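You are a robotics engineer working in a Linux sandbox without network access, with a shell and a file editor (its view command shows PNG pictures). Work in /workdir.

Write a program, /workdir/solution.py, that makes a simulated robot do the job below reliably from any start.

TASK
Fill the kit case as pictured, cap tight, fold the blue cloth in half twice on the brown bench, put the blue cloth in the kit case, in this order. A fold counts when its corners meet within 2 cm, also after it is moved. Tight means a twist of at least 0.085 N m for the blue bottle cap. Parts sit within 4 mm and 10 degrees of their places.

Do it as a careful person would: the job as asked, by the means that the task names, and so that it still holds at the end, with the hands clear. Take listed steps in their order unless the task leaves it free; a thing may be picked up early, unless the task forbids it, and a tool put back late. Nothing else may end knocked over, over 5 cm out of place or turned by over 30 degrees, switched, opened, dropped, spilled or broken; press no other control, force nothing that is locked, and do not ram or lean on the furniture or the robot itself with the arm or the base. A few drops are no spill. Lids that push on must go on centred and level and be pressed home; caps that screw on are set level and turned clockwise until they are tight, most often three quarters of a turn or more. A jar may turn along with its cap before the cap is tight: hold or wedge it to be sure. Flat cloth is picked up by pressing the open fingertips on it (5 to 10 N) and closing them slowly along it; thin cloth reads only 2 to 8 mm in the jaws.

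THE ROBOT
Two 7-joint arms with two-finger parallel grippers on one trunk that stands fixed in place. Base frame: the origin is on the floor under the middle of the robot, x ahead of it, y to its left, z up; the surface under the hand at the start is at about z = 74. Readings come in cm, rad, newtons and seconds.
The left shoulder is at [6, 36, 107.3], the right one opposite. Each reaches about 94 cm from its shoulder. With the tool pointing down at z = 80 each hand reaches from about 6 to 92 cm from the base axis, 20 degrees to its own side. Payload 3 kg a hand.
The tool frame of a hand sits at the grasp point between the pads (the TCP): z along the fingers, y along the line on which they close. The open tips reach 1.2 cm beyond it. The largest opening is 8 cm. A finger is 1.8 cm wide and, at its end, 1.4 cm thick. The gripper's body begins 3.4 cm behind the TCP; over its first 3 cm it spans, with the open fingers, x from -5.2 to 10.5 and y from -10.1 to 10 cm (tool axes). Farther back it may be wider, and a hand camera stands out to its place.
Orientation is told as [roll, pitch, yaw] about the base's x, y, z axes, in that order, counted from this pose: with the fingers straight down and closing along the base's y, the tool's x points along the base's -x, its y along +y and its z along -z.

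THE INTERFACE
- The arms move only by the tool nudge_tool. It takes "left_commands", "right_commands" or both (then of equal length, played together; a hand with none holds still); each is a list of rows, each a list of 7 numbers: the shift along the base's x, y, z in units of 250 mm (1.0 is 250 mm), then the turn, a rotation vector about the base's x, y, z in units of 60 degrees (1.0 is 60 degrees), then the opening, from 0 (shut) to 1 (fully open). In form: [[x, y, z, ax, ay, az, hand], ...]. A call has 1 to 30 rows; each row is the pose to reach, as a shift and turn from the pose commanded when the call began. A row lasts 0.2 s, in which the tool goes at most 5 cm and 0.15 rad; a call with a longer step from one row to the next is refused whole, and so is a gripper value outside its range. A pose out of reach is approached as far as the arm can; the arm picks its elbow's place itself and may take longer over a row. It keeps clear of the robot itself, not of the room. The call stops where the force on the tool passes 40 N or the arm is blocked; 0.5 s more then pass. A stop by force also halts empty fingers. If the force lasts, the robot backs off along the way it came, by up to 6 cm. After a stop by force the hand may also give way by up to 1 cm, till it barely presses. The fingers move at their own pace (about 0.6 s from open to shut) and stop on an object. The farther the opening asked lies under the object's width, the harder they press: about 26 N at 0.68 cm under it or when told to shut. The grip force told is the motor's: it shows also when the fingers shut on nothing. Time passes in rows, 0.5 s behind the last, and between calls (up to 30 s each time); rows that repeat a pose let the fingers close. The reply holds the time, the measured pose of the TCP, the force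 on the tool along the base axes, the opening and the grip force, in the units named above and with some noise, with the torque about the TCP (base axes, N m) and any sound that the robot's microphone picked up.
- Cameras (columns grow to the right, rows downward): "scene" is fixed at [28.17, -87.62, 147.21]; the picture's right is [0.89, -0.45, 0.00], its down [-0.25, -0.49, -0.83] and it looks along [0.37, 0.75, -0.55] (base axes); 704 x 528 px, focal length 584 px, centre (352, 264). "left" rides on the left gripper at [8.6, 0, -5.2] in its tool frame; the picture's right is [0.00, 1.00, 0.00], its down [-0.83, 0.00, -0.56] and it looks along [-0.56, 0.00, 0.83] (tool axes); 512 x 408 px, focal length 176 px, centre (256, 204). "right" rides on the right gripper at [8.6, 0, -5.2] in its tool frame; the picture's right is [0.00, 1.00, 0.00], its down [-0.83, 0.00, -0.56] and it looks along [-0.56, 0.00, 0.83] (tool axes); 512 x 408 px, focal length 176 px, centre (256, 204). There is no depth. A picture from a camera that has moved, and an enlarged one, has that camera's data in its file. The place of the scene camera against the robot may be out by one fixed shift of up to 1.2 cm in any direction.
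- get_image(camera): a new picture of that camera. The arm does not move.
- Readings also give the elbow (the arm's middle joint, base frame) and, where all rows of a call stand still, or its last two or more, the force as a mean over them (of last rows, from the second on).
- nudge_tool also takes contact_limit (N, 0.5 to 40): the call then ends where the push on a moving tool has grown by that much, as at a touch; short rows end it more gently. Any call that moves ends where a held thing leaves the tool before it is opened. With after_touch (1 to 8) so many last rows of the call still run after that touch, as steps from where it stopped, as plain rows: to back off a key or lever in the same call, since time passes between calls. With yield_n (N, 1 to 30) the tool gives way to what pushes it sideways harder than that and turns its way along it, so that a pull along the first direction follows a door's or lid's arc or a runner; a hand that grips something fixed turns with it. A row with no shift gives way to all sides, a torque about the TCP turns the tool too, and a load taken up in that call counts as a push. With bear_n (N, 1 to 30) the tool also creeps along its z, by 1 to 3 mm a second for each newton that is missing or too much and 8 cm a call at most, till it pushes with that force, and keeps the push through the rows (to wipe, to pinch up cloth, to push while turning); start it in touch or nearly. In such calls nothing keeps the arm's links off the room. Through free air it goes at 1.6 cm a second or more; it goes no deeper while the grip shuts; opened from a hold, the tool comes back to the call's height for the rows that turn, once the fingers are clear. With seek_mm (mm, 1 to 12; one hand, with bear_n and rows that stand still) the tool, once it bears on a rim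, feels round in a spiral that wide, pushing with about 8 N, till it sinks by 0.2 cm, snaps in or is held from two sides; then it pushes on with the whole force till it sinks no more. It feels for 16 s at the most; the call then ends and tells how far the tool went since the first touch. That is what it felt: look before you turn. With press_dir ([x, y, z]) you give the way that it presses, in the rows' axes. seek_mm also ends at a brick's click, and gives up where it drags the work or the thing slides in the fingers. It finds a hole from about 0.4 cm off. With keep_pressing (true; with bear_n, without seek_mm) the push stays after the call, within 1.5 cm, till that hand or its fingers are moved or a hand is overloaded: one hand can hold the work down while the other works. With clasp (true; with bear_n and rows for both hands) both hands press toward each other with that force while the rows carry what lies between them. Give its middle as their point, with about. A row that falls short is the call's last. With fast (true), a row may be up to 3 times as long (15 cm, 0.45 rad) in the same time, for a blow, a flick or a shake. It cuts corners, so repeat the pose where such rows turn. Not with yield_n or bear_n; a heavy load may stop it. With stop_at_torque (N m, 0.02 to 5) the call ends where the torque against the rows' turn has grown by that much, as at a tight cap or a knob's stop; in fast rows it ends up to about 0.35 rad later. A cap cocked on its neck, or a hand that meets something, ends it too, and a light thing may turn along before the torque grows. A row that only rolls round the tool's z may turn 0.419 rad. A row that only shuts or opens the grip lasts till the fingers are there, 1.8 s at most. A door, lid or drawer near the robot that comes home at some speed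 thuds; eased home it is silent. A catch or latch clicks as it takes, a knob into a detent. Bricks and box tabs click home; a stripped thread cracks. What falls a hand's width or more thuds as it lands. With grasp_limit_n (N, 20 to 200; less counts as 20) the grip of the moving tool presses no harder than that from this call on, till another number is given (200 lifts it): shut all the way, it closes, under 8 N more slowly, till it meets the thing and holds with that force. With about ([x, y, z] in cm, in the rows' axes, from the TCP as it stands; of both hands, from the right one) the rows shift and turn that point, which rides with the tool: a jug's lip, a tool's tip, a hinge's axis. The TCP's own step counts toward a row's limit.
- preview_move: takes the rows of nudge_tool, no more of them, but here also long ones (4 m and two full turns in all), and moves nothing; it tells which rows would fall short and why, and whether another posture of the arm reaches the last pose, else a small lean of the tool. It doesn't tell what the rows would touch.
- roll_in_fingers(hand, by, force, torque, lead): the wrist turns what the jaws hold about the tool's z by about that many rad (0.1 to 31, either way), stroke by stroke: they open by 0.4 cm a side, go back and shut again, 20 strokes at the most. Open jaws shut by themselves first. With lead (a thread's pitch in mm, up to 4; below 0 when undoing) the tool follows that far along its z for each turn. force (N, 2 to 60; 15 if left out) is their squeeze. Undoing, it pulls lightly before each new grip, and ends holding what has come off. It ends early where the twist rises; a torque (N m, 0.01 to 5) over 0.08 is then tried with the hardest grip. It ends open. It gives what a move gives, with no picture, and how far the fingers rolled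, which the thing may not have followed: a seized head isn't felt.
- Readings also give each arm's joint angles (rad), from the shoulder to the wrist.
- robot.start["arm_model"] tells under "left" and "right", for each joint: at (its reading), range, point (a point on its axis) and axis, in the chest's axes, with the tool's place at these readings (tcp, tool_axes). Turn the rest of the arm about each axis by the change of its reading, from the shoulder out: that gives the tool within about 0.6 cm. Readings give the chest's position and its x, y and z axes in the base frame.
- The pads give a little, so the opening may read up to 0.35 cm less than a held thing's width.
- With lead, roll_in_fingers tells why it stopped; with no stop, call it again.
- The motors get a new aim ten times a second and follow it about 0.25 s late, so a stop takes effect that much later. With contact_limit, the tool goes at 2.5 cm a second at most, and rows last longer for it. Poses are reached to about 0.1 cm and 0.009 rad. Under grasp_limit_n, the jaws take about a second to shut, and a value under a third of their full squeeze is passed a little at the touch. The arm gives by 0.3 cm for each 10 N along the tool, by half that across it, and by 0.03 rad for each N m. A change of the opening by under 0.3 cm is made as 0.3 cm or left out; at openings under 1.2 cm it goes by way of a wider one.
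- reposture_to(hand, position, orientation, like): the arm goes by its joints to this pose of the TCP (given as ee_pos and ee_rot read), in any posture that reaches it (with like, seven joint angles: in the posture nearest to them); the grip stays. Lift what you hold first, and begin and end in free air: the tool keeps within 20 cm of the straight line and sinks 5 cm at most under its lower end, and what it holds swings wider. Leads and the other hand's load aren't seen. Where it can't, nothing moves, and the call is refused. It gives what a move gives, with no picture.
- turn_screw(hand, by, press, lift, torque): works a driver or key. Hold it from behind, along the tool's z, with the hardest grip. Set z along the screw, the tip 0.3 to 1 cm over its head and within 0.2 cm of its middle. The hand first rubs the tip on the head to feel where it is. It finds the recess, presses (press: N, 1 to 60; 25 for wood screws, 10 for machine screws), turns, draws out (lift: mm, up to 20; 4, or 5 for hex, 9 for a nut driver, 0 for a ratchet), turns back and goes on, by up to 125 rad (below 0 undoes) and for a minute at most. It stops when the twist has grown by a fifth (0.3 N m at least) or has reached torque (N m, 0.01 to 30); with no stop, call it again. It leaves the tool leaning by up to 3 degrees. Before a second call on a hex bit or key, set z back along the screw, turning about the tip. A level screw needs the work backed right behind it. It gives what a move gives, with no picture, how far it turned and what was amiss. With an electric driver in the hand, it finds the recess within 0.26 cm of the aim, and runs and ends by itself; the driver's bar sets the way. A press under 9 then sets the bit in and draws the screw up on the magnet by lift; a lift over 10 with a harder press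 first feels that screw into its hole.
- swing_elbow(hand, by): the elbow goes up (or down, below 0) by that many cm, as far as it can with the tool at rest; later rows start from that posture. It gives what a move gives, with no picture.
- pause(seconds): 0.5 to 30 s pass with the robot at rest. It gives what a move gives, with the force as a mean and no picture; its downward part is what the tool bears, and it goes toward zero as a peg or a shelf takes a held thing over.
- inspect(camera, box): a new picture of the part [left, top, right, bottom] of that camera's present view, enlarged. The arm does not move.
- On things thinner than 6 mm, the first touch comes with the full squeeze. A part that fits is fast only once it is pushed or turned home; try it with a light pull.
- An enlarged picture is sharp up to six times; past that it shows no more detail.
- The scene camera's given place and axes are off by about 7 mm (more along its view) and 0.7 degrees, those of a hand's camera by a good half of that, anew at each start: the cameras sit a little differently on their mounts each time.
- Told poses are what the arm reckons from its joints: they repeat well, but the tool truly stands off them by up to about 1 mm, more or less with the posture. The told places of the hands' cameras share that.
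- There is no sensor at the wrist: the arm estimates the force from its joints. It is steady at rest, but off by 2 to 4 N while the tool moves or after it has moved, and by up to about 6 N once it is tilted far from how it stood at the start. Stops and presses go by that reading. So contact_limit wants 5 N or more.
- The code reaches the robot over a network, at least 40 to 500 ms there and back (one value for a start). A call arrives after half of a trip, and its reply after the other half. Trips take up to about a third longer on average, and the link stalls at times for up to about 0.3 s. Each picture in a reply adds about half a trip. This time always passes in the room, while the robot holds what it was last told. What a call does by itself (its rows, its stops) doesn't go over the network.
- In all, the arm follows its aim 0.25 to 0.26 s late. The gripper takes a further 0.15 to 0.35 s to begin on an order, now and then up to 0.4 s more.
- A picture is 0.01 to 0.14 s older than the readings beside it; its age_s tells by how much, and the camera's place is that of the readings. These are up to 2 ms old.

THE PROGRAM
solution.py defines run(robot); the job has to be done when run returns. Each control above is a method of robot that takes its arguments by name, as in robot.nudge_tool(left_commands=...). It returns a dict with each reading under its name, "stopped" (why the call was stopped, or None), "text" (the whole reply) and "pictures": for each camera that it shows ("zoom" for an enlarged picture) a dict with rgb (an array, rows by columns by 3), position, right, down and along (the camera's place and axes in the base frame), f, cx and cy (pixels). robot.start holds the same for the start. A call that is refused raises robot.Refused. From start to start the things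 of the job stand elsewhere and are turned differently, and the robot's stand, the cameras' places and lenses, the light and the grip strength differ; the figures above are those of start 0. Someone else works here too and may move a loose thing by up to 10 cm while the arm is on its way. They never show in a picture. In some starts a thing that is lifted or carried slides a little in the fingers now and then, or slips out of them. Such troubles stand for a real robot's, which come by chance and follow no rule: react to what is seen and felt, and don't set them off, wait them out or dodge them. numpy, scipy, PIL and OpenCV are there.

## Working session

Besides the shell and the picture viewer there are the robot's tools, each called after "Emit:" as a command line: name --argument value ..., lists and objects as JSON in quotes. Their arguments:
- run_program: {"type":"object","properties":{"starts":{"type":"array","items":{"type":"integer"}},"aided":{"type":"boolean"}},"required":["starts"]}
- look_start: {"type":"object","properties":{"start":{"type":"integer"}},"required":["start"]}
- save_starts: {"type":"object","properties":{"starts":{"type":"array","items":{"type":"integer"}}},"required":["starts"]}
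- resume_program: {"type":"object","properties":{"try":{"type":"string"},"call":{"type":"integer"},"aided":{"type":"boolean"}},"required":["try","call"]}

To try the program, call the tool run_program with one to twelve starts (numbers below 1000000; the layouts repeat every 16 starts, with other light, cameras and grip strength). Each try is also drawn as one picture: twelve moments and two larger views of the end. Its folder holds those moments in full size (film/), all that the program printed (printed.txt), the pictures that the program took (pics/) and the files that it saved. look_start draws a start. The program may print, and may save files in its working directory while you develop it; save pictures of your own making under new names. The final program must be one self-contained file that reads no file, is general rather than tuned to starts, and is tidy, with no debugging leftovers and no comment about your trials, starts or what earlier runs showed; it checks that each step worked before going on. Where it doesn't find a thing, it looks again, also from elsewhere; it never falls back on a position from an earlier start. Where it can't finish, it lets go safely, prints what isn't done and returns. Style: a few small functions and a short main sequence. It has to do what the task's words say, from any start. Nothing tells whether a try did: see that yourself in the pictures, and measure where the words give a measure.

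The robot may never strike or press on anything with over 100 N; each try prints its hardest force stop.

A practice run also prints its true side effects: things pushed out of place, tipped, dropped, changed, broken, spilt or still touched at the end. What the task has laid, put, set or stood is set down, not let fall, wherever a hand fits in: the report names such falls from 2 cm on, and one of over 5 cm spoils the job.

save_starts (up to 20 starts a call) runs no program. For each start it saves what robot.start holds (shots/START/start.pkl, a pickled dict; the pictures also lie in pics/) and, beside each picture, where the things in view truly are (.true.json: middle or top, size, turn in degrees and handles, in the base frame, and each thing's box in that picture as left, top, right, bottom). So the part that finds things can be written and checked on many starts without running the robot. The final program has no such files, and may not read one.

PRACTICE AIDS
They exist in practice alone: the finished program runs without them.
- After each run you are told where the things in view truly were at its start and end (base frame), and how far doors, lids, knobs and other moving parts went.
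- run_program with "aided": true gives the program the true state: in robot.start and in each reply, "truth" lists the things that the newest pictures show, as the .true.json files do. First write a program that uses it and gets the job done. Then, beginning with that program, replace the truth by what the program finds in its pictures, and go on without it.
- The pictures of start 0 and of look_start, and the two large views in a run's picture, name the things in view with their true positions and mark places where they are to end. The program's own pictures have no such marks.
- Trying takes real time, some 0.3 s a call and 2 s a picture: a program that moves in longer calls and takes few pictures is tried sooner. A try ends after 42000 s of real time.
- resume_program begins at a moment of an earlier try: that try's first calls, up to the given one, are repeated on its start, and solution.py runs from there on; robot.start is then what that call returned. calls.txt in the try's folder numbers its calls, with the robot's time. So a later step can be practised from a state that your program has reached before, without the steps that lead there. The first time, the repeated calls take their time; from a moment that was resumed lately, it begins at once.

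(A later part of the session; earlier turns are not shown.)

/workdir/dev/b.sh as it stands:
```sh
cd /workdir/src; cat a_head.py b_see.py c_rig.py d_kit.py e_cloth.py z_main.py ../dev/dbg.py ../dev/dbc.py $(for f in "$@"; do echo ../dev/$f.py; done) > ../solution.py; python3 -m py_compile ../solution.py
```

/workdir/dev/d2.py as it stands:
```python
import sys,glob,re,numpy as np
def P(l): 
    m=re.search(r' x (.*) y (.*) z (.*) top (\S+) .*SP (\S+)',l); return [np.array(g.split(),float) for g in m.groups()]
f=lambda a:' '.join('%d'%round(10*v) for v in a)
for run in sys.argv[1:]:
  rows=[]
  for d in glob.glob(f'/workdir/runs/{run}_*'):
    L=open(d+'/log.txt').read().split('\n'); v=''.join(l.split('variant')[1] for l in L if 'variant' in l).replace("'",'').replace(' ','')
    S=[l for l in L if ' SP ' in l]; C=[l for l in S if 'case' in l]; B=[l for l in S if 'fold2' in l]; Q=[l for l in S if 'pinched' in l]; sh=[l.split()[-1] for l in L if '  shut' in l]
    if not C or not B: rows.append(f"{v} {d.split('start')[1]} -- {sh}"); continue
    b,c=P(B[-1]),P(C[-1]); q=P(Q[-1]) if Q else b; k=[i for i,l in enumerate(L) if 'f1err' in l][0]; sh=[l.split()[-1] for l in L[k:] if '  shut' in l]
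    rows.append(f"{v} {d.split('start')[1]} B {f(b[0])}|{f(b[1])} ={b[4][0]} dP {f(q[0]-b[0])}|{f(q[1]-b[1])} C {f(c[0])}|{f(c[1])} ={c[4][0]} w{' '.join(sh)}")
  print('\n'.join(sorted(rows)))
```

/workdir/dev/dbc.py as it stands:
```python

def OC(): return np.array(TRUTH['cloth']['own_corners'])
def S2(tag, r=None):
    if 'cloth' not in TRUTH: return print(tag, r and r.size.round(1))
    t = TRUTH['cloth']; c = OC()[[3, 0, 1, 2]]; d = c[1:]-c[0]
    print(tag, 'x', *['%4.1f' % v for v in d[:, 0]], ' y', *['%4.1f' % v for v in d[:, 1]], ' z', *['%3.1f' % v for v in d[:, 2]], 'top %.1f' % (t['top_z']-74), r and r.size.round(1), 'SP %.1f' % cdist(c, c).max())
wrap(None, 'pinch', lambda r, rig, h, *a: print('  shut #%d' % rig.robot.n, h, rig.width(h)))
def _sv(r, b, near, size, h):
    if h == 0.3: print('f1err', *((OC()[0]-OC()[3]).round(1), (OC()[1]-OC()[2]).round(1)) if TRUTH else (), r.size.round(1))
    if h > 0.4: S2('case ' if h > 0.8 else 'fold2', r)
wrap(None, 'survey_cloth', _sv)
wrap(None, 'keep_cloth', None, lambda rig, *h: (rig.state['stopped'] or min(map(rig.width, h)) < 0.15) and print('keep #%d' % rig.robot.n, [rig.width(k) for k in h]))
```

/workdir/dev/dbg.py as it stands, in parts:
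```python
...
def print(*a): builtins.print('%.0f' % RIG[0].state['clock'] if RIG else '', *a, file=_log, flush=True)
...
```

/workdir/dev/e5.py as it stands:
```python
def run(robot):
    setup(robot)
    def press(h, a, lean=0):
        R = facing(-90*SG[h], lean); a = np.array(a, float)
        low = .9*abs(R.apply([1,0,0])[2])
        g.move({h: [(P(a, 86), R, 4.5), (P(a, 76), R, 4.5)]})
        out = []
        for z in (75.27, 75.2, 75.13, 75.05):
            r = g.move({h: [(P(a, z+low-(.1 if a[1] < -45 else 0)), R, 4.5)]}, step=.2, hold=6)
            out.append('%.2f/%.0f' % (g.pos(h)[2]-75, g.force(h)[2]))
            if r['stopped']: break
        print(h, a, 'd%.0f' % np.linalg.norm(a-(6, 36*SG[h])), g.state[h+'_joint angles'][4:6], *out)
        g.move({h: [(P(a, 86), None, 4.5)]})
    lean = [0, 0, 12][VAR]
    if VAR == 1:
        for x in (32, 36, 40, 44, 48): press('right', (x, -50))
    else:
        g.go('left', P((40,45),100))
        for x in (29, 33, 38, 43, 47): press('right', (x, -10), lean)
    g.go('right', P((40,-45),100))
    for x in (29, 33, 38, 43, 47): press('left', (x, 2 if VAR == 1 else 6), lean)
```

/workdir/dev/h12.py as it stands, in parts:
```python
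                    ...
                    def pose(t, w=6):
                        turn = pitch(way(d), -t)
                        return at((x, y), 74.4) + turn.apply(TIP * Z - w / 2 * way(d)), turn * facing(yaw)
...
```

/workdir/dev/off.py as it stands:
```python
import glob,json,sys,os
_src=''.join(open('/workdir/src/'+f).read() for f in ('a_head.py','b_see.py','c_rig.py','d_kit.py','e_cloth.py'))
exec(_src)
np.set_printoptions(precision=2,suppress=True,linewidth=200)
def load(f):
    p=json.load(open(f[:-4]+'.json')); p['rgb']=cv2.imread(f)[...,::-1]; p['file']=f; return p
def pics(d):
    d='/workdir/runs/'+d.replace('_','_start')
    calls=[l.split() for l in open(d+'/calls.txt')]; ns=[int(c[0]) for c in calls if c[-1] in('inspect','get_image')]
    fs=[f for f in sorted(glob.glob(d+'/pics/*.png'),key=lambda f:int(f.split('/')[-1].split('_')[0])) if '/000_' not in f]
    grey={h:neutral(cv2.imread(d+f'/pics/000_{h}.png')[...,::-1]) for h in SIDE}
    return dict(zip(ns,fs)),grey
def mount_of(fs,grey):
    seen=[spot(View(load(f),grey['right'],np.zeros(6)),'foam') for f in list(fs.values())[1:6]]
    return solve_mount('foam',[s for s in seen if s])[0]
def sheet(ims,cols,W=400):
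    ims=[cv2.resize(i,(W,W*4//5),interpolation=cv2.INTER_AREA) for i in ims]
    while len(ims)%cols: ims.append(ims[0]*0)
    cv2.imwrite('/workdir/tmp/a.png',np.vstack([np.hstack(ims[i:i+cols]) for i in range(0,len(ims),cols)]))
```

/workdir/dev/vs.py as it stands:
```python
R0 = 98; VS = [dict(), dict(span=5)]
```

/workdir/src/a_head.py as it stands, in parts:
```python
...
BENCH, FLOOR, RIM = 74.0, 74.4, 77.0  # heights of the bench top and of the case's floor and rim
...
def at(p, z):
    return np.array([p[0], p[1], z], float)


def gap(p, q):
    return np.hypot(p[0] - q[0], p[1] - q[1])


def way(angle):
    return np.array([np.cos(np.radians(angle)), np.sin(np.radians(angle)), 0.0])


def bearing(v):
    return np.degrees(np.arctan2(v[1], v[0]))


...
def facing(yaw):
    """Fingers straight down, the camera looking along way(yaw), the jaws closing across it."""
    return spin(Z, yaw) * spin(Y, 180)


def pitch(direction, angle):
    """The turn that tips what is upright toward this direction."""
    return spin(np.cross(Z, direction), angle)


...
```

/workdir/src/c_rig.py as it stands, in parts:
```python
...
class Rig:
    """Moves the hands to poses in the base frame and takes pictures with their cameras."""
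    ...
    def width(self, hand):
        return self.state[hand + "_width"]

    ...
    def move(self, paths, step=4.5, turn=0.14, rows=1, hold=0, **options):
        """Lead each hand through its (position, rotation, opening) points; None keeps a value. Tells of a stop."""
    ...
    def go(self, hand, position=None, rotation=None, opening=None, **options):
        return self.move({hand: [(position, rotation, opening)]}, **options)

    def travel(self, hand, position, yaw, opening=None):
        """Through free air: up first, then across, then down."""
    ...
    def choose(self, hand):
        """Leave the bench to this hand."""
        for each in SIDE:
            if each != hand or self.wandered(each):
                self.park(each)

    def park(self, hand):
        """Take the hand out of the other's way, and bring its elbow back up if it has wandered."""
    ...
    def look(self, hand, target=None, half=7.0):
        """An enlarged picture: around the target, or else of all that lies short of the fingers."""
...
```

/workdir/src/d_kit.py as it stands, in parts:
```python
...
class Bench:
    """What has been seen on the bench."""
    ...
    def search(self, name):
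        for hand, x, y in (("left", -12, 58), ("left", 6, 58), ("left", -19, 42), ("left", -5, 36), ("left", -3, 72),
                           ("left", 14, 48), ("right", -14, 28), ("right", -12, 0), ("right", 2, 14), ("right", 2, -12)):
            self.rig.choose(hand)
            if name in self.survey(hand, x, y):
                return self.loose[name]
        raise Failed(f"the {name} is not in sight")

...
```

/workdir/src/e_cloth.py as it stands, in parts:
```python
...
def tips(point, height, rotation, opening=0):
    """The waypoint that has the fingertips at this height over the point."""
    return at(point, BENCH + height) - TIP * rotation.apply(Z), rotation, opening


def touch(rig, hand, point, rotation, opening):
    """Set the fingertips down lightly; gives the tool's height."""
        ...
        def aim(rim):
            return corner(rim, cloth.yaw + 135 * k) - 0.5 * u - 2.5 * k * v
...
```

```bash
cd /workdir/dev && cat m.py h0.py vs.py h10.py mk.py | cut -c1-260
```

```text
MOUNTS = {252: [-0.233, 0.333, -0.195, -0.202, -0.162, -0.268], 246: [-0.36, 0.108, -0.467, 0.027, -0.118, -0.26], 240: [0.13, 0.095, -0.142, -0.083, 0.134, -0.014], 250: [-0.413, -0.371, 0.152, 0.189, 0.584, 0.188], 243: [-0.462, -0.025, 0.0, 0.091, -0.041, 0

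RUN, START = map(int, re.findall(r'(\d+)_start(\d+)', os.getcwd())[-1])
def _resume_init(s, robot):
    s.robot = Spy(robot); s.state = robot.start if 'left_ee_pos' in robot.start else s.robot.pause(seconds=0.5)
    s.aim = {hand: (*s.pose(hand), 8.0) for hand in SIDE}; s.sounds = ""
    s.mount = {hand: np.zeros(6) for hand in SIDE}; RIG.append(s); s.mount['right'] = np.array(MOUNTS.get(START, np.zeros(6)))
    s.robot.start = {'pictures': {hand: s.robot.get_image(camera=hand)["pictures"][hand] for hand in SIDE}}
    s.grey = {hand: neutral(s.robot.start["pictures"][hand]["rgb"]) for hand in SIDE}
Rig.__init__ = _resume_init

R0 = 98; VS = [dict(), dict(span=5)]

def peek(rig, tag, half=12):
    rig.look('right', rig.pose('right')[0] - 2 * Z, half)
    c = OC()[[3, 0, 1, 2]]; print(tag, *(c[1:] - c[0]).T, 'SP %.1f' % cdist(c, c).max())
def pinch2(rig, hand, outside, inward, rotation, span, depth, most, keep):
    pin = outside + span * inward
    z = touch(rig, hand, pin - span / 2 * inward, rotation, span) - depth
    h = z + depth - TIP - BENCH - keep
    def pose(w, drop):
        turn = pitch(inward, -min(np.degrees(drop / (w + 1)), most, most * w))
        return at(pin, z - TIP) + turn.apply(TIP * Z - w / 2 * inward), turn * rotation, w
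    r = rig.move({hand: [pose(span, h)] + [pose(w, h) for w in np.linspace(span, 0, 2 + int(2 * span))]}, hold=3, contact_limit=25)
    print('h %.2f' % h, rig.state[hand + '_contact_force'], r[:30])
    rig.go(hand, at(pin, z + depth + 0.3), rotation, 0, hold=2); print('w', rig.width(hand))
    return pin
def run(robot):
    V = dict(s=2.8, span=5, depth=0.1, most=6, e=0.4, keep=0, way=0); V.update(VS[(RUN - R0) % len(VS)]); print(VS[(RUN - R0) % len(VS)])
    rig = Rig(robot); bench = Bench(rig); bench.foam = spot(rig.look('right'), 'foam')
    yaw, bundle = bench.foam.yaw, survey_cloth(bench, bench.foam.place + (-14, 38, 0), BUNDLE, 0.5)
    inward = way(bundle.yaw + V['way']); d = way(bundle.yaw - 45); along = (2 * (d @ inward) * d - inward) * (V['way'] != -45); taken = facing(bundle.yaw + V['way'] + 90)
    tip = corner(bundle.rim, bundle.yaw + 135)
    rig.travel('right', at(tip + 3 * d, 86), bundle.yaw + V['way'] + 90, V['span'])
    tip = corner(cloth_rim(bench, 'right', tip + 2 * d, 0.4), bundle.yaw + 135)
    pin = pinch2(rig, 'right', tip + V['s'] * along - V['e'] * inward, inward, taken, V['span'], V['depth'], V['most'], V['keep']); peek(rig, 'pinched', 7)
    home, rotation = bench.foam.place - 13.35 * way(yaw), spin(Z, yaw - bundle.yaw) * taken
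    end = home + spin(Z, yaw - bundle.yaw).apply(pin - bundle.middle) + 1.5 * d; L = 21.4 - (pin - tip) @ d
    rig.move({"right": [tips(pin, 3, taken), tips(pin + 6 * d, L, taken), tips(pin + 8 * d, L + 4.5, taken), tips(end + L * d, L + 4.5, rotation)]}, step=1.5, hold=3); peek(rig, 'hang')
    rig.robot.inspect(camera='scene', box=[150, 130, 550, 430])
    rig.move({"right": [tips(end + L * d, L + 0.4, rotation), tips(end + (L - 5) * d, L - 1.5, rotation), tips(end + 4 * d, 8, rotation), tips(end + d, 3.5, rotation), tips(end, 1.5, pitch(inward, -15) * rotation)]}, step=1.2); peek(rig, 'laid')
    rig.go("right", *tips(end - 1.5 * inward, 1.5, pitch(inward, -15) * rotation, 3), rows=4, hold=2)
    rig.move({"right": [tips(end - 3 * inward, 2.5, rotation, 3), tips(end - 3 * inward, 5, rotation, 3), tips(home, 12, rotation, 7)]}, step=1.2); peek(rig, 'free')
import sys; exec(open('/workdir/dev/off.py').read()); exec(open('/workdir/dev/m.py').read())
for a in sys.argv[1:]:
    MOUNTS[int(a.split('_')[1])] = mount_of(*pics(a)).round(3).tolist()
open('/workdir/dev/m.py','w').write('\nMOUNTS = %s\n' % MOUNTS)
```

```bash
cd /workdir/dev && for f in h2 h3 h4 h5 h6 h8 h9 h11 h12; do echo "--- $f"; grep -E "V = dict|inward =|near =|pin =|def " $f.py | cut -c1-230; done; grep -E "^def " f?.py g2.py e4.py e5.py e1[2-5].py | cut -c1-150; python3 - <<'EOF'
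import json,glob
for s in (0,1,7,12):
    f=glob.glob(f'/workdir/shots/{s}/pics/*scene*.true.json')
    if f:
        d=json.load(open(f[0])); d=d if isinstance(d,list) else d.get('things',d)
        print([t for t in d if 'bench' in t['name']])
EOF
```

```text
--- h2
def upside_down(name, seen):
def run(robot):
--- h3
def run(robot):
    def trial(tag, p, lean, over=0.25, O=4.5):
--- h4
def run(robot):
--- h5
def peek(rig, tag):
def run(robot):
    V = dict(s=7.6, span=8, depth=0.2, tilt=0, e=0.3, lean=12, H=2.4); V.update(VS[(RUN - R0) % len(VS)]); print(VS[(RUN - R0) % len(VS)])
    near = corner(bundle.rim, bundle.yaw + 135) + V['s'] * u - CLOTH / 2 * v
    pin = catch(bench, "right", near, lambda rim: edge(rim, near, v) - V['e'] * v, v, pitch(v, V['tilt']) * taken, 4); rig.look('right', pin - 4 * u, 10)
def _m(s, paths, **k):
--- h6
def peek(rig, tag):
def run(robot):
    V = dict(s=5.5, span=8, depth=0.2, tilt=0.7, e=0.3, lean=12, H=2.4); V.update(VS[(RUN - R0) % len(VS)]); print(VS[(RUN - R0) % len(VS)])
    near = corner(bundle.rim, bundle.yaw + 135) + V['s'] * u - CLOTH / 2 * v
    span, rotation = V['span'], pitch(v, V['tilt']) * taken; pin = outside + span * v
--- h8
def run(robot):
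    pin = pinch(rig, 'left', p - 5 * v + side * u, v, R, span, 0.12); rig.look('left', p, 6)
    def swing(centre, *stages):
--- h9
def peek(rig, tag):
def run(robot):
    pin = pinch(rig, 'right', p - (8 - more) * v, v, pitch(v, tilt) * taken, 8, 0.2); rig.look('right', p - 2 * X, 7); S2('pinched')
--- h11
def peek(rig, tag, half=12):
def run(robot):
    V = dict(s=2.8, a=3.3, depth=0.15, tilt=30); V.update(VS[(RUN - R0) % len(VS)]); print(VS[(RUN - R0) % len(VS)])
    pin = tip + V['a'] * u - V['s'] * v
    def pose(p, z, tilt, w):
--- h12
def run(robot):
                    def pose(t, w=6):
f1.py:def dirn(a): return np.array([np.cos(np.radians(a)), np.sin(np.radians(a))])
f1.py:def ang(v): return np.degrees(np.arctan2(v[1], v[0]))
f1.py:def setup(robot):
f1.py:def C(k='own_corners'): return np.array(g.truth['blue cloth'][k])[:, :2]
f1.py:def Z(h): g.call('inspect', camera=h, box=[96,60,416,315])
f1.py:def T(tag):
f1.py:def W(tag):
f1.py:def press(a, R, O, depth=.12, top=76., z=75.27):
f1.py:def fold1(xf=7, yc=30, ahead=5.6, stagger=0):
f2.py:def S(tag):
f2.py:def lay(h, goal, L, floor=0., H=3., tilt=30):
f2.py:def fold2(s=7, O=8, F=8):
f2.py:def carry(O=8, F=8, gap=.5):
f3.py:def fold1m(O=5, half=8.5, squeeze=0, bias=0.):
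f3.py:def fold2p(pre=None, s=7, O=8, depth=.25, bias=.3):
f4.py:def funnel(O, extra, O1=None, step=.4):
f4.py:def straddle(D=3, follow=0.):
f4.py:def place(b, tip, D, floor, lift, H, tag):
f5.py:def S2(tag):
f5.py:def side(): g.call('inspect', camera='left', box=[116,20,396,230])
f5.py:def flip(s=7.5, O=5, phi=10, tilt=2.5, sweep=.6, more=0):
f6.py:def unit(v): return v/np.linalg.norm(v)
f6.py:def S2(tag):
f6.py:def pitch(d, f): return Rot.from_rotvec(np.cross(UP, P(d, 0))*np.radians(f))
f6.py:def pinch(e, d, R, O, tilt, depth=.12, gap=.4, z=75.25):
f6.py:def tip(xy, z, R, o=0): return (P(xy, 74+z)-1.25*R.apply([0, 0, 1]), R, o)
f6.py:def arc(M, d, r, R, pts):
f6.py:def release(d, R):
f6.py:def fold1s(O=4.5, s=3.5, more=(-1.6, -.2), wide=.4, xc=5, yc=32):
f6.py:def flip(s=8, O=5, more=0):
f6.py:def carry2(kind, *par):
f6.py:def pat(floor=0):
f6.py:def carry3(kind, O, s, phi, H):
g2.py:def OC(): return np.array(TRUTH['cloth']['own_corners'])
g2.py:def S2(tag):
g2.py:def rim(view, z=BENCH + 0.1):
g2.py:def corners(points):
g2.py:def box_corner(points, angle, span=3):
g2.py:def tips(point, height, rotation, opening=0):
g2.py:def pinch(rig, edges, d, rotations, O, tilt=1, depth=0.1, tag=''):
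g2.py:def overview(bench):
g2.py:def fold1(bench, c, s=2.5, O=4.5, ahead=5.0, H=3.2, lean=30, wide=0, side=0, skew=0, rel=0, e0=-0.4):
g2.py:def flip(bench, ends, s=8, O=5, more=0, e=-0.4, dx=0):
g2.py:def survey_bundle(rig, middle, tag, level=BENCH):
g2.py:def pat(rig, p, level=BENCH, inset=2.8):
g2.py:def stow(bench, p, O, s, tilt=None, lean=25, H=3.2, depth=0.25, e=-0.5):
g2.py:def scene(rig, point, half=18):
e4.py:def run(robot):
e5.py:def run(robot):
e12.py:def run(robot):
e13.py:def run(robot):
e14.py:def run(robot):
e15.py:def run(robot):
[{'name': 'brown bench', 'top': [64.0, 8.0, 74.0], 'size': [118.0, 68.0], 'yaw': -90.0}]
[{'name': 'brown bench', 'top': [79.0, -2.0, 74.0], 'size': [118.0, 68.0], 'yaw': -90.0}]
[{'name': 'brown bench', 'top': [54.0, 3.0, 74.0], 'size': [118.0, 68.0], 'yaw': -90.0}]
[{'name': 'brown bench', 'top': [64.0, -7.0, 74.0], 'size': [118.0, 68.0], 'yaw': -90.0}]
```

```bash
cd /workdir/dev && cat f4.py | cut -c1-220; sed -n '/def carry2/,$p' f6.py | cut -c1-220; cat h11.py | cut -c1-240
```

```text
def funnel(O, extra, O1=None, step=.4):
    h = 'right'
    k = C('corners'); o = np.argsort(k[:, 1]); v = k[o[2:]].mean(0)-k[o[:2]].mean(0); y = ang(v)-135; d = dirn(y)
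    tip = C().mean(0); a, b = tip+d*(O/2-.9-3.5), tip+d*(O/2-.9+extra)
    z = press({h: a}, {h: facing(y)}, O, .05, top=76., z=75.15)[h]
    g.move({h: [(P(a, z), None, O), (P(b, z), None, O)]}, step=step, hold=2)
    if O1: g.move({h: [(None, None, O+(O1-O)*k/8) for k in range(1, 9)]}, hold=2)
    Z(h); S(' in  ')
    g.move({h: [(P(b-2*d, z+.2), None, 8), (P(b-3*d, 79), None, 8), (P(b, 82), None, 8)]}, step=1)
    Z(h); S('out  ')
def straddle(D=3, follow=0.):
    h = 'right'
    k = C('corners'); tip = C().mean(0); y = ang(k.mean(0)-tip); d = dirn(y)
    a, b = tip+d*(D-3.5), tip+d*D
    z = press({h: a}, {h: facing(y)}, 8, .05, top=76., z=75.15)[h]
    g.move({h: [(P(a, z), None, 8), (P(b, z), None, 8)]+[(P(b+d*follow*k/14, z), None, 8*(1-k/14)) for k in range(1, 15)]}, step=.5, hold=3)
    Z(h); S('pinch w%.2f' % g.state[h+'_width'])
    return b+d*follow
def place(b, tip, D, floor, lift, H, tag):
    h = 'right'; d = dirn(-45); R = facing(-45); end = tip+D*d; L = 21.4-D
    if lift > 15: pts = [(P(b+d*2, 80), None, 0), (P(b+d*8, 75.3+L+4.5), None, 0), (P(end+d*L, 75.3+L+4.5), R, 0), (P(end+d*L, 75.3+L), R, 0), (P(end+d*8, 75.3+floor+11), R, 0), (P(end+d*2, 75.3+floor+4), R, 0)]
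    else: pts = [(P(b, 75.3+lift), None, 0), (P(b-d*3, 75.3+lift), None, 0)]; end = b-d*5
    g.move({h: pts[:3]}, step=2, hold=2); g.zoom('scene', g.pos(h)-8*UP, 18)
    g.move({h: pts[3:]+[(P(end, 75.3+floor+H), R, 0)]}, step=1.5)
    g.move({h: [(None, None, 6)]}, rows=4, hold=2)
    g.move({h: [(P(end, 83), None, 6), (P(end+8*d, 85), None, 8)]}, step=2); Z(h); S(tag)
def carry2(kind, *par):
    h = 'right'
    k = C('corners'); mid = k.mean(0); w = unit(C().mean(0)-mid); y = ang(w)-45; u, v = dirn(y), dirn(y+90); t = C().mean(0)
    if kind in ('corner', 'vertex', 'M'):
        d = {'corner': -w, 'vertex': w, 'M': dirn(y-45)}[kind]; t = t if kind == 'corner' else k[np.argmin(k@d)]
        R = facing((ang(d)+90) % 180-90); a, b = t+d*(par[0]-3.5), t+d*par[0]
        z = press({h: a}, {h: R}, 8, .05, top=76., z=75.15)[h]
        g.move({h: [(P(a, z), None, 8), (P(b, z), None, 8)]+[(P(b, z), None, 8*(1-k/14)) for k in range(1, 15)]}, step=.5, hold=3)
    else:
        O, s = par
        d, e = {'end': (-v, u*(t@u-s)+v*(k@v).max()), 'crease': (v, u*(t@u-s)+v*(k@v).min())}[kind]
        R = facing(y); b = pinch({h: e}, d, {h: R}, O, 18/O, .15)[h]
    Z(h); S2('  grip')
    end = b+case-(4.5, 0)-mid; L = 2*(mid-b)@d+4
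    g.move({h: [tip(b, 3, R), tip(b+d*4, L+5, R), tip(end+d*6, L+5, R)]}, step=1.5); g.zoom('scene', g.pos(h)-8*UP, 18)
    g.move({h: [tip(end+d*6, L-1, R), tip(end+d*2, 5, R), tip(end, 1, R)]}, step=1.2)
    g.move({h: [tip(end-d*(1 if len(par) > 1 else 0), 1, R, 4)]}, rows=4, hold=2)
    g.move({h: [tip(end-d, 6, R, 4), (P(case-(1, 0), 88), facing(0), 8)]}, step=1.5); Z(h); S2('case ')

def pat(floor=0):
    h = 'right'; k = C('corners'); t = C().mean(0); t = t+unit(k.mean(0)-t)*2
    R = facing(0)
    g.move({h: [(P(t, z+floor), R, 1.5) for z in (82, 80, 79, 78, 77, 76.5, 76, 75.7, 75.55)]}, hold=5)
    g.move({h: [(P(t, 78+floor), R, 1.5), (P(k.mean(0)+4*X, 88), R, 8)]}, step=2); Z(h); S2('  pat')
def carry3(kind, O, s, phi, H):
    h = 'right'
    k = C('corners'); mid = k.mean(0); c = C(); t = c.mean(0)
    y = min((ang(k[i]-k[i-1]) for i in range(4)), key=abs); u, v = dirn(y), dirn(y+90)
    d, e, y0, x = {'end': (-v, u*(t@u-s)+v*(c@v).max(), y, 7.5-s), 'free': (-u, v*(t@v-s)+u*(c@u).max(), y-90, s-7.5)}[kind]
    R = facing(y0); b = pinch({h: e}, d, {h: R}, O, 20/(O+1.4), .12, z=75.3)[h]
    Z(h); S2('  grip')
    L = 15.5-(O-.4); end = case+(x-3, L-8.3); R1 = facing(0)
    g.move({h: [tip(b, 3, R), tip(b+d*4, L+5, R), tip(end-Y*(L+1), L+5, R1)]}, step=1.5); g.zoom('scene', g.pos(h)-8*UP, 18)
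    g.move({h: [tip(end-Y*(L+1), L+1.5, R1), tip(end-Y*L*.55, L-2, pitch(Y, phi)*R1), tip(end-Y*1.5, 4.5, pitch(Y, phi)*R1), tip(end, H, pitch(Y, phi)*R1)]}, step=1.2)
    g.move({h: [tip(end+Y*1.5, H+.1+.03*phi, pitch(Y, phi)*R1, 4)]}, rows=4, hold=2)
    g.move({h: [tip(end+Y*2, 6, R1, 4), (P(case-(1, 0), 88), R1, 8)]}, step=1.5); Z(h); S2('case ')

def peek(rig, tag, half=12):
    rig.look('right', rig.pose('right')[0] - 2 * Z, half)
    c = OC()[[3, 0, 1, 2]]; print(tag, c[0] - rig.pose('right')[0], *(c[1:] - c[0]).T, 'SP %.1f' % cdist(c, c).max())
def run(robot):
    V = dict(s=2.8, a=3.3, depth=0.15, tilt=30); V.update(VS[(RUN - R0) % len(VS)]); print(VS[(RUN - R0) % len(VS)])
    rig = Rig(robot); bench = Bench(rig); bench.foam = spot(rig.look('right'), 'foam')
    yaw, bundle = bench.foam.yaw, survey_cloth(bench, bench.foam.place + (-14, 38, 0), BUNDLE, 0.5)
    u, v = way(bundle.yaw), way(bundle.yaw + 90); front = round(bench.foam.place[0] - 30.35)
    tip = corner(bundle.rim, bundle.yaw + 135); taken = facing(90)
    rig.travel('right', at(tip + 2 * u, 86), 90, 7)
    tip = corner(cloth_rim(bench, 'right', tip + 2 * u - 2 * v, 0.4), bundle.yaw + 135)
    pin = tip + V['a'] * u - V['s'] * v
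    z = touch(rig, 'right', pin - 3.5 * X, taken, 7) - V['depth'] - TIP
    def pose(p, z, tilt, w):
        turn = pitch(X, -tilt)
        return at(p, z) + turn.apply(TIP * Z - w / 2 * X), turn * taken, w
    brink = at((front + 0.5, pin[1]), BENCH)
    print(rig.go('right', *pose(brink, z, 0, 7), step=0.5, contact_limit=20)[:40], rig.state['right_contact_force']); peek(rig, 'slid')
    print(rig.move({'right': [pose(brink, z + 0.05, t, 7) for t in np.linspace(0, V['tilt'], 7)] + [pose(brink, z + 0.05, V['tilt'], w) for w in np.linspace(7, 0, 15)]}, hold=3)[:40], rig.state['right_contact_force'], 'w', rig.width('right'
    home, d = bench.foam.place - 13.35 * way(yaw), way(yaw - 45)
    end = home + (V['a'] - 7.6) * way(yaw) + (7.6 - V['s']) * way(yaw + 90); L = 17.2
    rig.move({"right": [pose(brink + X, BENCH + 3, 15, 0), pose(brink + 8 * d, BENCH + L, 0, 0), pose(brink + 10 * d, BENCH + L + 4.5, 0, 0), pose(end + (L - 3) * d, BENCH + L + 4.5, 0, 0)]}, step=1.5, hold=3); peek(rig, 'hang')
    rig.robot.inspect(camera='scene', box=[100, 130, 500, 430])
    rig.move({"right": [pose(end + k * d, FLOOR + h, t, 0) for k, h, t in ((L - 2, L, 0), (L - 7, L - 2, 0), (3, 7.5, 10), (1, 3.5, 20), (0, 1.5, 20))]}, step=1.2); peek(rig, 'laid')
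    rig.go("right", *pose(end, FLOOR + 1.5, 10, 3), rows=4, hold=2)
    rig.move({"right": [pose(end, FLOOR + 5, 0, 3), pose(home, FLOOR + 14, 0, 7)]}, step=1.2); peek(rig, 'free')
```

```bash
cd /workdir && python3 dev/d2.py 097 092 071 | cut -c1-170; sed -n '/^def pinning/,/^def keep_cloth/p;/^def stow/,$p' dev/e_cloth_v4.py; cat dev/h12.py | cut -c1-220
```

```text
{a:4.2,b:8} 17 -- ['0.23', '0.25', '0.5', '0.35']
{a:4.2,b:8} 21 B 0 0 0|5 21 16 =2.1 dP 11 18 14|-10 -19 -18 C 13 13 -4|8 18 20 =2.2 w0.36 0.42
{a:4.2,b:8} 22 B -7 -6 -6|-2 24 18 =2.6 dP 21 36 30|-18 -27 -28 C -6 10 1|34 57 60 =6.0 w0.42 0.26
{a:4.2,b:8} 28 B 4 2 -2|2 18 14 =1.9 dP 21 29 28|-6 -16 -17 C 0 -8 -17|31 43 36 =4.4 w0.48 0.35
{a:4.2,b:8} 30 B -3 17 8|5 33 23 =3.7 dP 17 28 27|-19 -31 -31 C -6 20 -7|4 60 73 =7.3 w0.25 1.16
{a:4.2,b:8} 31 B -4 -6 -11|4 2 -20 =2.6 dP 6 4 3|-3 -4 -6 C -5 -18 -39|20 17 6 =4.2 w0.15 0.23 0.38
{a:5,b:6.5} 0 B -4 -2 4|6 9 5 =1.3 dP 5 9 1|-5 -2 -14 C -4 2 -14|4 12 12 =3.0 w0.48 0.38
{a:5,b:6.5} 10 B 27 15 4|7 0 3 =2.8 dP -11 -2 1|17 13 2 C 27 12 -2|17 17 13 =3.3 w1.09 0.27 0.3
{a:5,b:6.5} 12 B -2 0 3|4 4 -2 =1.0 dP 4 1 -10|-3 -3 15 C -6 -10 -15|8 8 9 =1.9 w0.43 0.4
{a:5,b:6.5} 2 B -1 -1 1|1 5 1 =0.8 dP 0 2 5|-1 -3 6 C -6 -18 -16|6 7 11 =2.1 w0.33 0.36
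{a:5,b:6.5} 4 B 0 -2 1|-1 3 -3 =0.9 dP 7 9 5|-4 -8 -3 C -5 -9 -21|85 87 91 =9.3 w0.48 0.3
{a:5,b:6.5} 7 B -35 -34 -28|29 34 40 =5.1 dP 33 33 29|-28 -32 -37 C -17 -33 -21|22 36 26 =5.0 w0.32 0.31
{sp2:5} 0 B 0 -2 0|4 8 4 =1.0 dP 0 0 -2|1 1 -6 C -9 -5 -1|-1 0 -7 =1.3 w0.36 0.36
{sp2:5} 10 B -3 12 6|3 3 -18 =2.5 dP -2 -2 -3|1 0 -5 C -9 14 14|-3 5 -19 =2.9 w1.1 0.94 0.46
{sp2:5} 12 B 7 9 13|5 10 10 =1.7 dP 0 -2 -8|-1 -2 -14 C -4 0 5|-1 1 -7 =1.3 w0.97 0.32 0.4
{sp2:5} 3 B -1 -1 -1|0 2 -4 =1.7 dP -1 0 2|-1 1 -3 C -10 -7 -10|0 -3 -12 =1.8 w0.34 0.41
{sp2:5} 4 B 2 5 0|-1 1 -6 =1.1 dP -1 0 -1|0 1 -4 C -9 -6 -4|-3 -4 -11 =1.4 w0.44 0.44
{sp2:5} 7 B -4 2 9|2 8 -5 =1.6 dP 0 -3 -5|0 -3 -4 C -11 -8 -5|-3 -3 -16 =1.9 w0.95 0.24 0.65
{sp2:6.2} 17 B 2 8 47|11 4 -21 =6.8 dP 0 -3 -21|1 -4 -3 C -19 1 16|-24 -35 -47 =5.0 w1.05 0.28 1.18
{sp2:6.2} 19 B 8 15 12|-1 1 -2 =1.9 dP -1 -2 -3|-1 -1 -8 C 9 19 21|1 3 -5 =2.3 w0.32 0.44
{sp2:6.2} 21 B 4 20 13|0 13 -2 =2.4 dP -6 -9 -18|-5 -5 -24 C 0 5 0|-21 -15 -39 =4.0 w0.25 0.49
{sp2:6.2} 28 B -1 0 1|3 6 -9 =1.5 dP 0 1 -7|1 -1 -14 C -19 -13 -4|-29 -31 -48 =4.9 w0.29 0.35
{sp2:6.2} 30 -- ['0.2', '0.17', '0.29', '0.64']
{sp2:6.2} 31 B 7 6 0|1 1 -12 =1.7 dP 0 0 -1|1 1 1 C 2 11 14|1 5 -1 =1.7 w0.27 0.42
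 209 -- []
 228 B -6 -2 6|5 5 0 =1.4 dP 0 0 0|0 0 0 C -12 -3 0|1 1 -13 =2.0 w0.34 0.33
 229 B -4 -2 4|3 7 1 =1.2 dP 0 0 0|0 0 0 C -9 -4 -1|1 2 -11 =1.6 w0.89 0.37
 236 B -2 2 11|5 9 2 =1.4 dP 0 0 0|0 0 0 C -8 2 3|0 4 -11 =1.7 w0.78 0.36
 238 B 9 -6 -4|4 0 -3 =1.6 dP 0 0 0|0 0 0 C 0 -4 -4|3 0 -11 =1.5 w0.84 0.33
 256 B -1 1 5|4 20 10 =2.1 dP 0 0 0|0 0 0 C -4 1 0|2 16 4 =1.8 w0.35 0.35
 258 B -6 -3 4|1 15 9 =1.7 dP 0 0 0|0 0 0 C -9 -5 -1|-1 14 3 =1.7 w0.97 0.39
 262 B -5 -4 0|4 15 8 =1.7 dP 0 0 0|0 0 0 C -5 0 3|2 16 3 =1.8 w0.42 0.48
 263 B -5 -3 4|5 5 3 =1.1 dP 0 0 0|0 0 0 C -7 -5 3|1 -2 1 =1.1 w0.26 0.45
 269 B -3 1 -1|3 10 1 =1.2 dP 0 0 0|0 0 0 C -10 -5 -8|-1 0 -16 =1.9 w0.33 0.33
 271 B -4 10 2|4 11 3 =1.6 dP 0 0 0|0 0 0 C -11 -2 -5|0 0 -14 =1.7 w0.34 0.34
 3 B -2 2 6|0 24 20 =2.5 dP 0 0 0|0 0 0 C -3 -4 -14|-1 14 -10 =2.6 w0.31 0.41
def pinning(pin, inward, rotation, lean, opening):
    """The waypoint that has the tip of the inward finger at the pin, with the other finger lowered by the lean."""
    turn = pitch(inward, -lean)
    return pin + turn.apply(TIP * Z - opening / 2 * inward), turn * rotation, opening


def pinch(rig, hand, outside, inward, rotation, span, depth, drop):
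    """One finger pins the cloth while the other, lower by drop, sweeps the edge up against it; gives the pinned point."""
    def lean(opening):
        return min(np.degrees(drop / (opening + 1)), 6, 6 * opening)

    pin, opening = outside + span * inward, span
    z = touch(rig, hand, pin - span / 2 * inward, pitch(inward, -lean(span)) * rotation, span) - TIP + 0.44 * drop
    for ease in np.arange(0, 0.2, 0.025):
        closing = [pinning(at(pin, z - depth + ease), inward, rotation, lean(w), w) for w in np.linspace(opening, 0, 2 + int(2 * opening))]
        if not rig.move({hand: closing}, hold=3, contact_limit=14 + 40 * depth):
            break
        opening = rig.width(hand)
    rig.go(hand, at(pin, z + TIP + 0.3), rotation, 0, hold=2)
    return pin


def catch(bench, hand, near, aim, inward, rotation, layers):
    """Look closely at the cloth and pinch it where aim(rim) says: deeper after a miss, wider if a kink jams the jaws."""
    rig, (span, depth, drop, height) = bench.rig, PINCHES[layers]
    for deeper in (0, 0.04, 0.08, 0.12):
        rig.travel(hand, at(near + 2 * inward, 86), bearing(rotation.apply(-X)), span)
        outside = aim(cloth_rim(bench, hand, near, height))
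        if gap(outside, near) > 3.5:
            raise Slipped("the cloth is not where it was")
        pin = pinch(rig, hand, outside, inward, rotation, span, depth + deeper, drop)
        if rig.width(hand) > P['jam'] and span < 7:
            rig.go(hand, *tips(pin - span / 2 * inward, 1, rotation, span), rows=3, hold=2)
            pin = pinch(rig, hand, outside, inward, rotation, span + 1, depth + deeper, drop)
        if rig.width(hand) > 0.16:
            return pin
        rig.go(hand, *tips(pin - span / 2 * inward, 1, rotation, span), rows=3, hold=2)
    raise Slipped("the fingers do not catch the cloth")


def keep_cloth(rig, *hands):
def stow(bench, middle):
    """Take the bundle by its four loose corners and lay it on the case's floor, folded corner first."""
    bench.measure_case()
    rig, yaw, bundle = bench.rig, bench.foam.yaw, survey_cloth(bench, middle, BUNDLE, 0.5)
    inward, taken, span = way(bundle.yaw - 45), facing(bundle.yaw + 45), PINCHES[4][0]

    def aim(rim):
        tip = corner(rim, bundle.yaw + 135)
        return tip + (((rim - tip) @ inward).min() - 0.4) * inward

    pin = catch(bench, "right", aim(bundle.rim), aim, inward, taken, 4)
    home, trail, length = bench.foam.place - 13.35 * way(yaw), way(yaw - 45), 22.3 - span
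    end = home + (span - 12) * trail

    def over(behind, height, lean=0, opening=0):
        return pinning(at(end + behind * trail, FLOOR + height), trail, facing(yaw + 45), lean, opening)

    rig.move({"right": [tips(pin + inward, 4, taken)]}, step=1.5); rig.look("right", pin - 3 * inward, 9)
    rig.move({"right": [tips(pin + 8 * inward, length, taken), tips(pin + 10 * inward, length + 5, taken),
                        over(length - 2, length + 4.5)]}, step=1.5, hold=3)
    keep_cloth(rig, "right")
    rig.move({"right": [over(length - 1, length), over(length - 6, length - 2), over(3.5, 7.5, 10), over(1, 4, 20), over(0, P['H'], 20)]}, step=1.2)
    rig.go("right", *over(0, P['H'], 10, P['O']), rows=3, hold=2)
    rig.look("right", end - 3 * trail, 9); S2('open')
    rig.move({"right": [over(-3, P['H'] + 0.5, 0, 3), over(-4, 5, 0, 3), over(0, 12, 0, 7)]}, step=1.2)
    bundle = survey_cloth(bench, home, BUNDLE, 0.9)
    if box_gap(bundle.rim, home, yaw, *[COMPARTMENT / 2] * 3).max() > 1:
        raise Failed("the cloth hangs over the case's rim")
    return bundle

def run(robot):
    rig = Rig(robot); first = True
    for hand, ys in (('right', (-12, -6, 0, 6, 12)), ('left', (0, 6, 12))):
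        rig.choose(hand); k = SIDE[hand]
        for d in (0, -40 * k, -65 * k):
            yaw = d - 90 * k
            rig.travel(hand, at((40, 10 * k), 90), yaw); p0, r0, _ = rig.aim[hand]; out = []
            for x in (19.5, 24.5, 29.5):
                for y in ys:
                    def pose(t, w=6):
                        turn = pitch(way(d), -t)
                        return at((x, y), 74.4) + turn.apply(TIP * Z - w / 2 * way(d)), turn * facing(yaw)
                    rows = [np.r_[(p - p0) / 25, (r * r0.inv()).as_rotvec() * 3 / np.pi, 1].tolist() for p, r in map(pose, range(0, 50, 5))]
                    t = robot.preview_move(**{hand + '_commands': rows})['text']
                    if first: print(t[:500]); first = False
                    m = re.search(r'rows? (\d+)', t) if 'short' in t else None
                    out.append(str(5 * (int(m.group(1)) - 2)) + ('b' if 'body' in t else '') if m else '45')
                out.append('|')
            print(hand, d, *out)
```

```bash
cd /workdir && cat > dev/h14.py <<'EOF'

def run(robot):
    rig = Rig(robot); rig.park('right'); hand = 'left'
    def test(poses):
        p0, r0, _ = rig.aim[hand]
        rows = [np.r_[(p - p0) / 25, (r * r0.inv()).as_rotvec() * 3 / np.pi, 1].tolist() for p, r in poses]
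        t = robot.preview_move(**{hand + '_commands': rows})['text']
        m = re.search(r'rows? (\d+)', t) if 'short' in t else None
        return (int(m.group(1)) - 1 if m else len(poses)), 'b' if 'body' in t else ''
    for d in (0, 45):
        rig.travel(hand, at((40, 55), 90), d); out = []
        for x in (23, 28, 33, 43, 53):
            for y in (52, 57, 62, 67):
                n, b = test([(at((x, y + 1.5), 74.4), pitch(way(90 + d), t) * facing(d)) for t in range(0, 100, 10)])
                out.append(str(10 * (n - 1)) + b)
            out.append('|')
        builtins.print(d, *out)
    rig.travel(hand, at((45, 0), 90), 45)
    for p in ((55, -26), (61, -26), (40, -31), (46, -31)):
        builtins.print(p, [test([(at(p, z), pitch(way(135), t) * facing(45))])[0] for z in (76.5, 82) for t in (0, 10, 20)],
            [test([(at(np.add(p, (k, -k)), z), pitch(way(135), t) * facing(45))])[0] for k, z in ((8, 90), (13, 95)) for t in (0, 20, 40, 60, 80)])
EOF
sh dev/b.sh h14; for s in 272 273 279 283; do grep -nE "inspect" runs/100_start$s/calls.txt | tail -14 | cut -d: -f2 | awk '{printf "%s ", $1}'; echo; done; head -3 runs/100_start272/calls.txt; cat dev/off.py | head -30
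```

```text
367 369 376 385 386 394 397 399 401 413 416 419 421 433 
326 328 335 344 345 352 356 358 360 373 377 380 382 394 
268 270 277 288 289 296 299 301 303 315 319 322 324 337 
281 283 292 301 302 310 314 316 318 331 336 339 341 353 
1 2.6 s nudge_tool
2 5.6 s nudge_tool
3 5.7 s inspect
import glob,json,sys,os
_src=''.join(open('/workdir/src/'+f).read() for f in ('a_head.py','b_see.py','c_rig.py','d_kit.py','e_cloth.py'))
exec(_src)
np.set_printoptions(precision=2,suppress=True,linewidth=200)
def load(f):
    p=json.load(open(f[:-4]+'.json')); p['rgb']=cv2.imread(f)[...,::-1]; p['file']=f; return p
def pics(d):
    d='/workdir/runs/'+d.replace('_','_start')
    calls=[l.split() for l in open(d+'/calls.txt')]; ns=[int(c[0]) for c in calls if c[-1] in('inspect','get_image')]
    fs=[f for f in sorted(glob.glob(d+'/pics/*.png'),key=lambda f:int(f.split('/')[-1].split('_')[0])) if '/000_' not in f]
    grey={h:neutral(cv2.imread(d+f'/pics/000_{h}.png')[...,::-1]) for h in SIDE}
    return dict(zip(ns,fs)),grey
def mount_of(fs,grey):
    seen=[spot(View(load(f),grey['right'],np.zeros(6)),'foam') for f in list(fs.values())[1:6]]
    return solve_mount('foam',[s for s in seen if s])[0]
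def sheet(ims,cols,W=400):
    ims=[cv2.resize(i,(W,W*4//5),interpolation=cv2.INTER_AREA) for i in ims]
    while len(ims)%cols: ims.append(ims[0]*0)
    cv2.imwrite('/workdir/tmp/a.png',np.vstack([np.hstack(ims[i:i+cols]) for i in range(0,len(ims),cols)]))
```

Emit:
run_program --starts '[7]' --aided true

```text
start 7: the program ran to its end; ended at 27 s after 108 calls; force stops 0; side effects: none; picture: runs/101_start7/film.png
truly, at the start (base frame, cm): silver dip bottle middle [37.9, 48.3, 77.6], turned 138.0 degrees; red polish pot middle [33.7, 35.4, 76.1], turned 39.0 degrees; round brush middle [59.0, 23.6, 79.2], turned 81.0 degrees; blue bottle cap middle [48.4, 21.5, 74.8], turned -63.0 degrees; white pot lid middle [31.5, 24.7, 74.5], turned -101.0 degrees; blue cloth middle [36.0, 3.5, 74.0], its own corners [[19.8, 18.6, 74.1], [20.9, -11.6, 74.1], [51.3, -11.0, 74.1], [50.1, 19.2, 74.1]], 100% lying open; brown bench top [54.0, 3.0, 74.0], turned -90.0 degrees; kit case top [36.0, -27.0, 74.4], turned -90.0 degrees; care kit leaflet middle [76.8, -5.4, 87.3], turned -91.0 degrees; brush block middle [59.0, 23.6, 75.2], turned -99.0 degrees; kit case middle [39.0, -27.0, 75.5], turned -90.0 degrees
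truly, at the end (base frame, cm): silver dip bottle middle [37.9, 48.3, 77.6], turned 138.0 degrees; red polish pot middle [33.7, 35.4, 76.1], turned 39.0 degrees; round brush middle [59.0, 23.6, 79.2], turned 81.0 degrees; blue bottle cap middle [48.4, 21.5, 74.8], turned -63.0 degrees; white pot lid middle [31.5, 24.7, 74.5], turned -101.0 degrees; blue cloth middle [36.0, 3.5, 74.0], its own corners [[19.8, 18.6, 74.1], [20.9, -11.6, 74.1], [51.3, -11.0, 74.1], [50.1, 19.2, 74.1]], 100% lying open; brown bench top [54.0, 3.0, 74.0], turned -90.0 degrees; kit case top [36.0, -27.0, 74.4], turned -90.0 degrees; brush block middle [59.0, 23.6, 75.2], turned -99.0 degrees; kit case middle [39.0, -27.0, 75.5], turned -90.0 degrees; care kit leaflet middle [76.8, -5.4, 87.3], turned -91.0 degrees
0 90 90 90 90 | 90 90 90 90 | 90 90 90 90 | 90 90 90 90 | 90 90 90 90 |
45 90 90 90 90 | 90 90 90 90 | 90 90 90 90 | 90 90 90 90 | 90 90 90 90 |
(55, -26) [1, 1, 1, 1, 1, 1] [0, 0, 1, 1, 1, 0, 0, 0, 0, 0]
(61, -26) [0, 1, 1, 0, 1, 1] [0, 0, 0, 0, 0, 0, 0, 0, 0, 0]
(40, -31) [1, 1, 1, 1, 1, 1] [0, 1, 1, 1, 1, 0, 0, 0, 1, 0]
(46, -31) [1, 1, 1, 1, 1, 1] [0, 0, 1, 1, 1, 0, 0, 0, 0, 0]
```

```bash
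cd /workdir && cat > dev/h15.py <<'EOF'

def peek(rig, tag, half=12):
    rig.look('left', rig.pose('left')[0] - 2 * Z, half)
    c = OC()[[3, 0, 1, 2]]; print(tag, c[0], *(c[1:] - c[0]).T, 'SP %.1f' % cdist(c, c).max(), rig.width('left'))
def run(robot):
    V = dict(over=4.8, depth=0.0, tilt=75, H=3.5, lean=30); V.update(VS[(RUN - R0) % len(VS)]); print(VS[(RUN - R0) % len(VS)])
    rig = Rig(robot); bench = Bench(rig); h = 'left'
    rig.robot.get_image(camera='scene'); case = at(TRUTH['case']['centre'], BENCH); brink = round(case[1]) + 89
    rig.choose(h); mid = at(TRUTH['cloth']['centre'], BENCH); tip = at(OC().mean(0), BENCH); a = bearing(tip - mid)
    rig.travel(h, at(mid, 86), a - 90, 8)
    z = touch(rig, h, mid, facing(a - 90), 8) - V['depth']; print('z', z, rig.state['left_contact_force'])
    goal = at((case[0] - 6, brink + V['over'] - gap(tip, mid)), z)
    for k in np.linspace(0, 1, 7)[1:]:
        r = rig.go(h, at(mid + k * (goal - mid), z), facing(np.interp(k, (0.66, 1), (a - 90, 0))), step=0.6, turn=0.04, contact_limit=20); print(r[:30], rig.pose(h)[0], rig.state['left_contact_force'])
    rig.go(h, at(goal, 84), step=1); peek(rig, 'slid')
    tip = OC().mean(0); grip = at((tip[0], brink + 0.7), BENCH); R = pitch(Y, V['tilt']) * facing(0)
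    rig.move({h: [tips(grip + 9 * Y, 9, facing(0), 8), tips(grip + 9 * Y, 6, R, 8), tips(grip + 8 * Y, 0, R, 7), tips(grip + 0.5 * Y, 0, R, 7), tips(grip, 0.4, R, 3)]}, step=1.5); peek(rig, 'around', 6)
    rig.go(h, opening=0, rows=5, hold=3); peek(rig, 'gripped', 6)
    home, d = case - 3 * X, way(-45); end = home - 6.5 * d
    def over(behind, height, lean, o=0): return tips(end + behind * d, height, pitch(d, -lean) * facing(45), o)
    rig.move({h: [tips(grip - 2 * Y, 8, R), tips(grip - 8 * Y, 19, R), tips(grip - 15 * Y + 8 * X, 21, R), over(0, 21, 75), over(8, 20, 75)]}, step=2, hold=3); peek(rig, 'hang')
    rig.robot.inspect(camera='scene', box=[100, 130, 500, 430])
    print(rig.move({h: [over(10, 15, 75), over(5, 11, 65), over(2, 7, 45), over(0, V['H'], V['lean'])]}, step=1.2)); peek(rig, 'laid')
    rig.robot.inspect(camera='scene', box=[100, 130, 500, 430])
    rig.go(h, *over(0, V['H'], V['lean'], 2.5), rows=3, hold=2)
    rig.move({h: [over(-4, V['H'] + 1.5, V['lean'], 2.5), over(-4, 10, 0, 6)]}, step=1); rig.go(h, *over(6, 12, 0, 8)); peek(rig, 'free')
EOF
printf '\nR0 = 102; VS = [dict()]\n' > dev/vs.py; sh dev/b.sh m h0 vs h15
```

```text
(no output)
```

Emit:
resume_program --try "100_start283" --call 336 --aided true

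```text
start 283: the program ran to its end; ended at 709 s after 33 calls; force stops 0; side effects: none; picture: runs/102_start283/film.png
truly, at the start (base frame, cm): silver dip bottle middle [41.9, 29.3, 77.6], turned -95.0 degrees; red polish pot middle [34.4, 24.6, 76.1], turned -80.0 degrees; round brush middle [64.6, 17.8, 79.2], turned 72.0 degrees; blue bottle cap middle [47.8, 33.0, 74.8], turned 84.0 degrees; white pot lid middle [54.4, 28.5, 74.5], turned -67.0 degrees; blue cloth middle [46.6, -3.7, 74.0], its own corners [[29.9, 10.9, 74.1], [32.0, -19.3, 74.1], [62.3, -17.7, 74.1], [60.2, 12.5, 74.1]], 100% lying open; brown bench top [59.0, -2.0, 74.0], turned -90.0 degrees; kit case top [41.0, -32.0, 74.4], turned -90.0 degrees; care kit leaflet middle [78.3, -10.9, 87.3], turned -97.0 degrees; kit case middle [44.0, -32.0, 75.5], turned -90.0 degrees; brush block middle [64.6, 17.8, 75.2], turned -108.0 degrees
truly, at the end (base frame, cm): silver dip bottle middle [54.7, -25.4, 78.0], turned -136.0 degrees; red polish pot middle [54.6, -32.6, 76.5], turned -75.0 degrees; round brush middle [54.5, -39.1, 79.1], turned -9.0 degrees; blue bottle cap middle [54.7, -25.4, 81.0], turned -42.0 degrees; white pot lid middle [54.6, -32.6, 78.5], turned -82.0 degrees; blue cloth middle [37.7, 51.3, 74.4], its own corners [[37.8, 61.3, 73.3], [37.7, 61.5, 74.2], [37.7, 61.2, 74.3], [37.6, 60.8, 72.9]], 27% lying open; brown bench top [59.0, -2.0, 74.0], turned -90.0 degrees; kit case top [41.1, -32.0, 74.4], turned -90.0 degrees; kit case middle [44.1, -32.0, 75.5], turned -90.0 degrees; care kit leaflet middle [78.3, -10.9, 87.3], turned -97.0 degrees
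```

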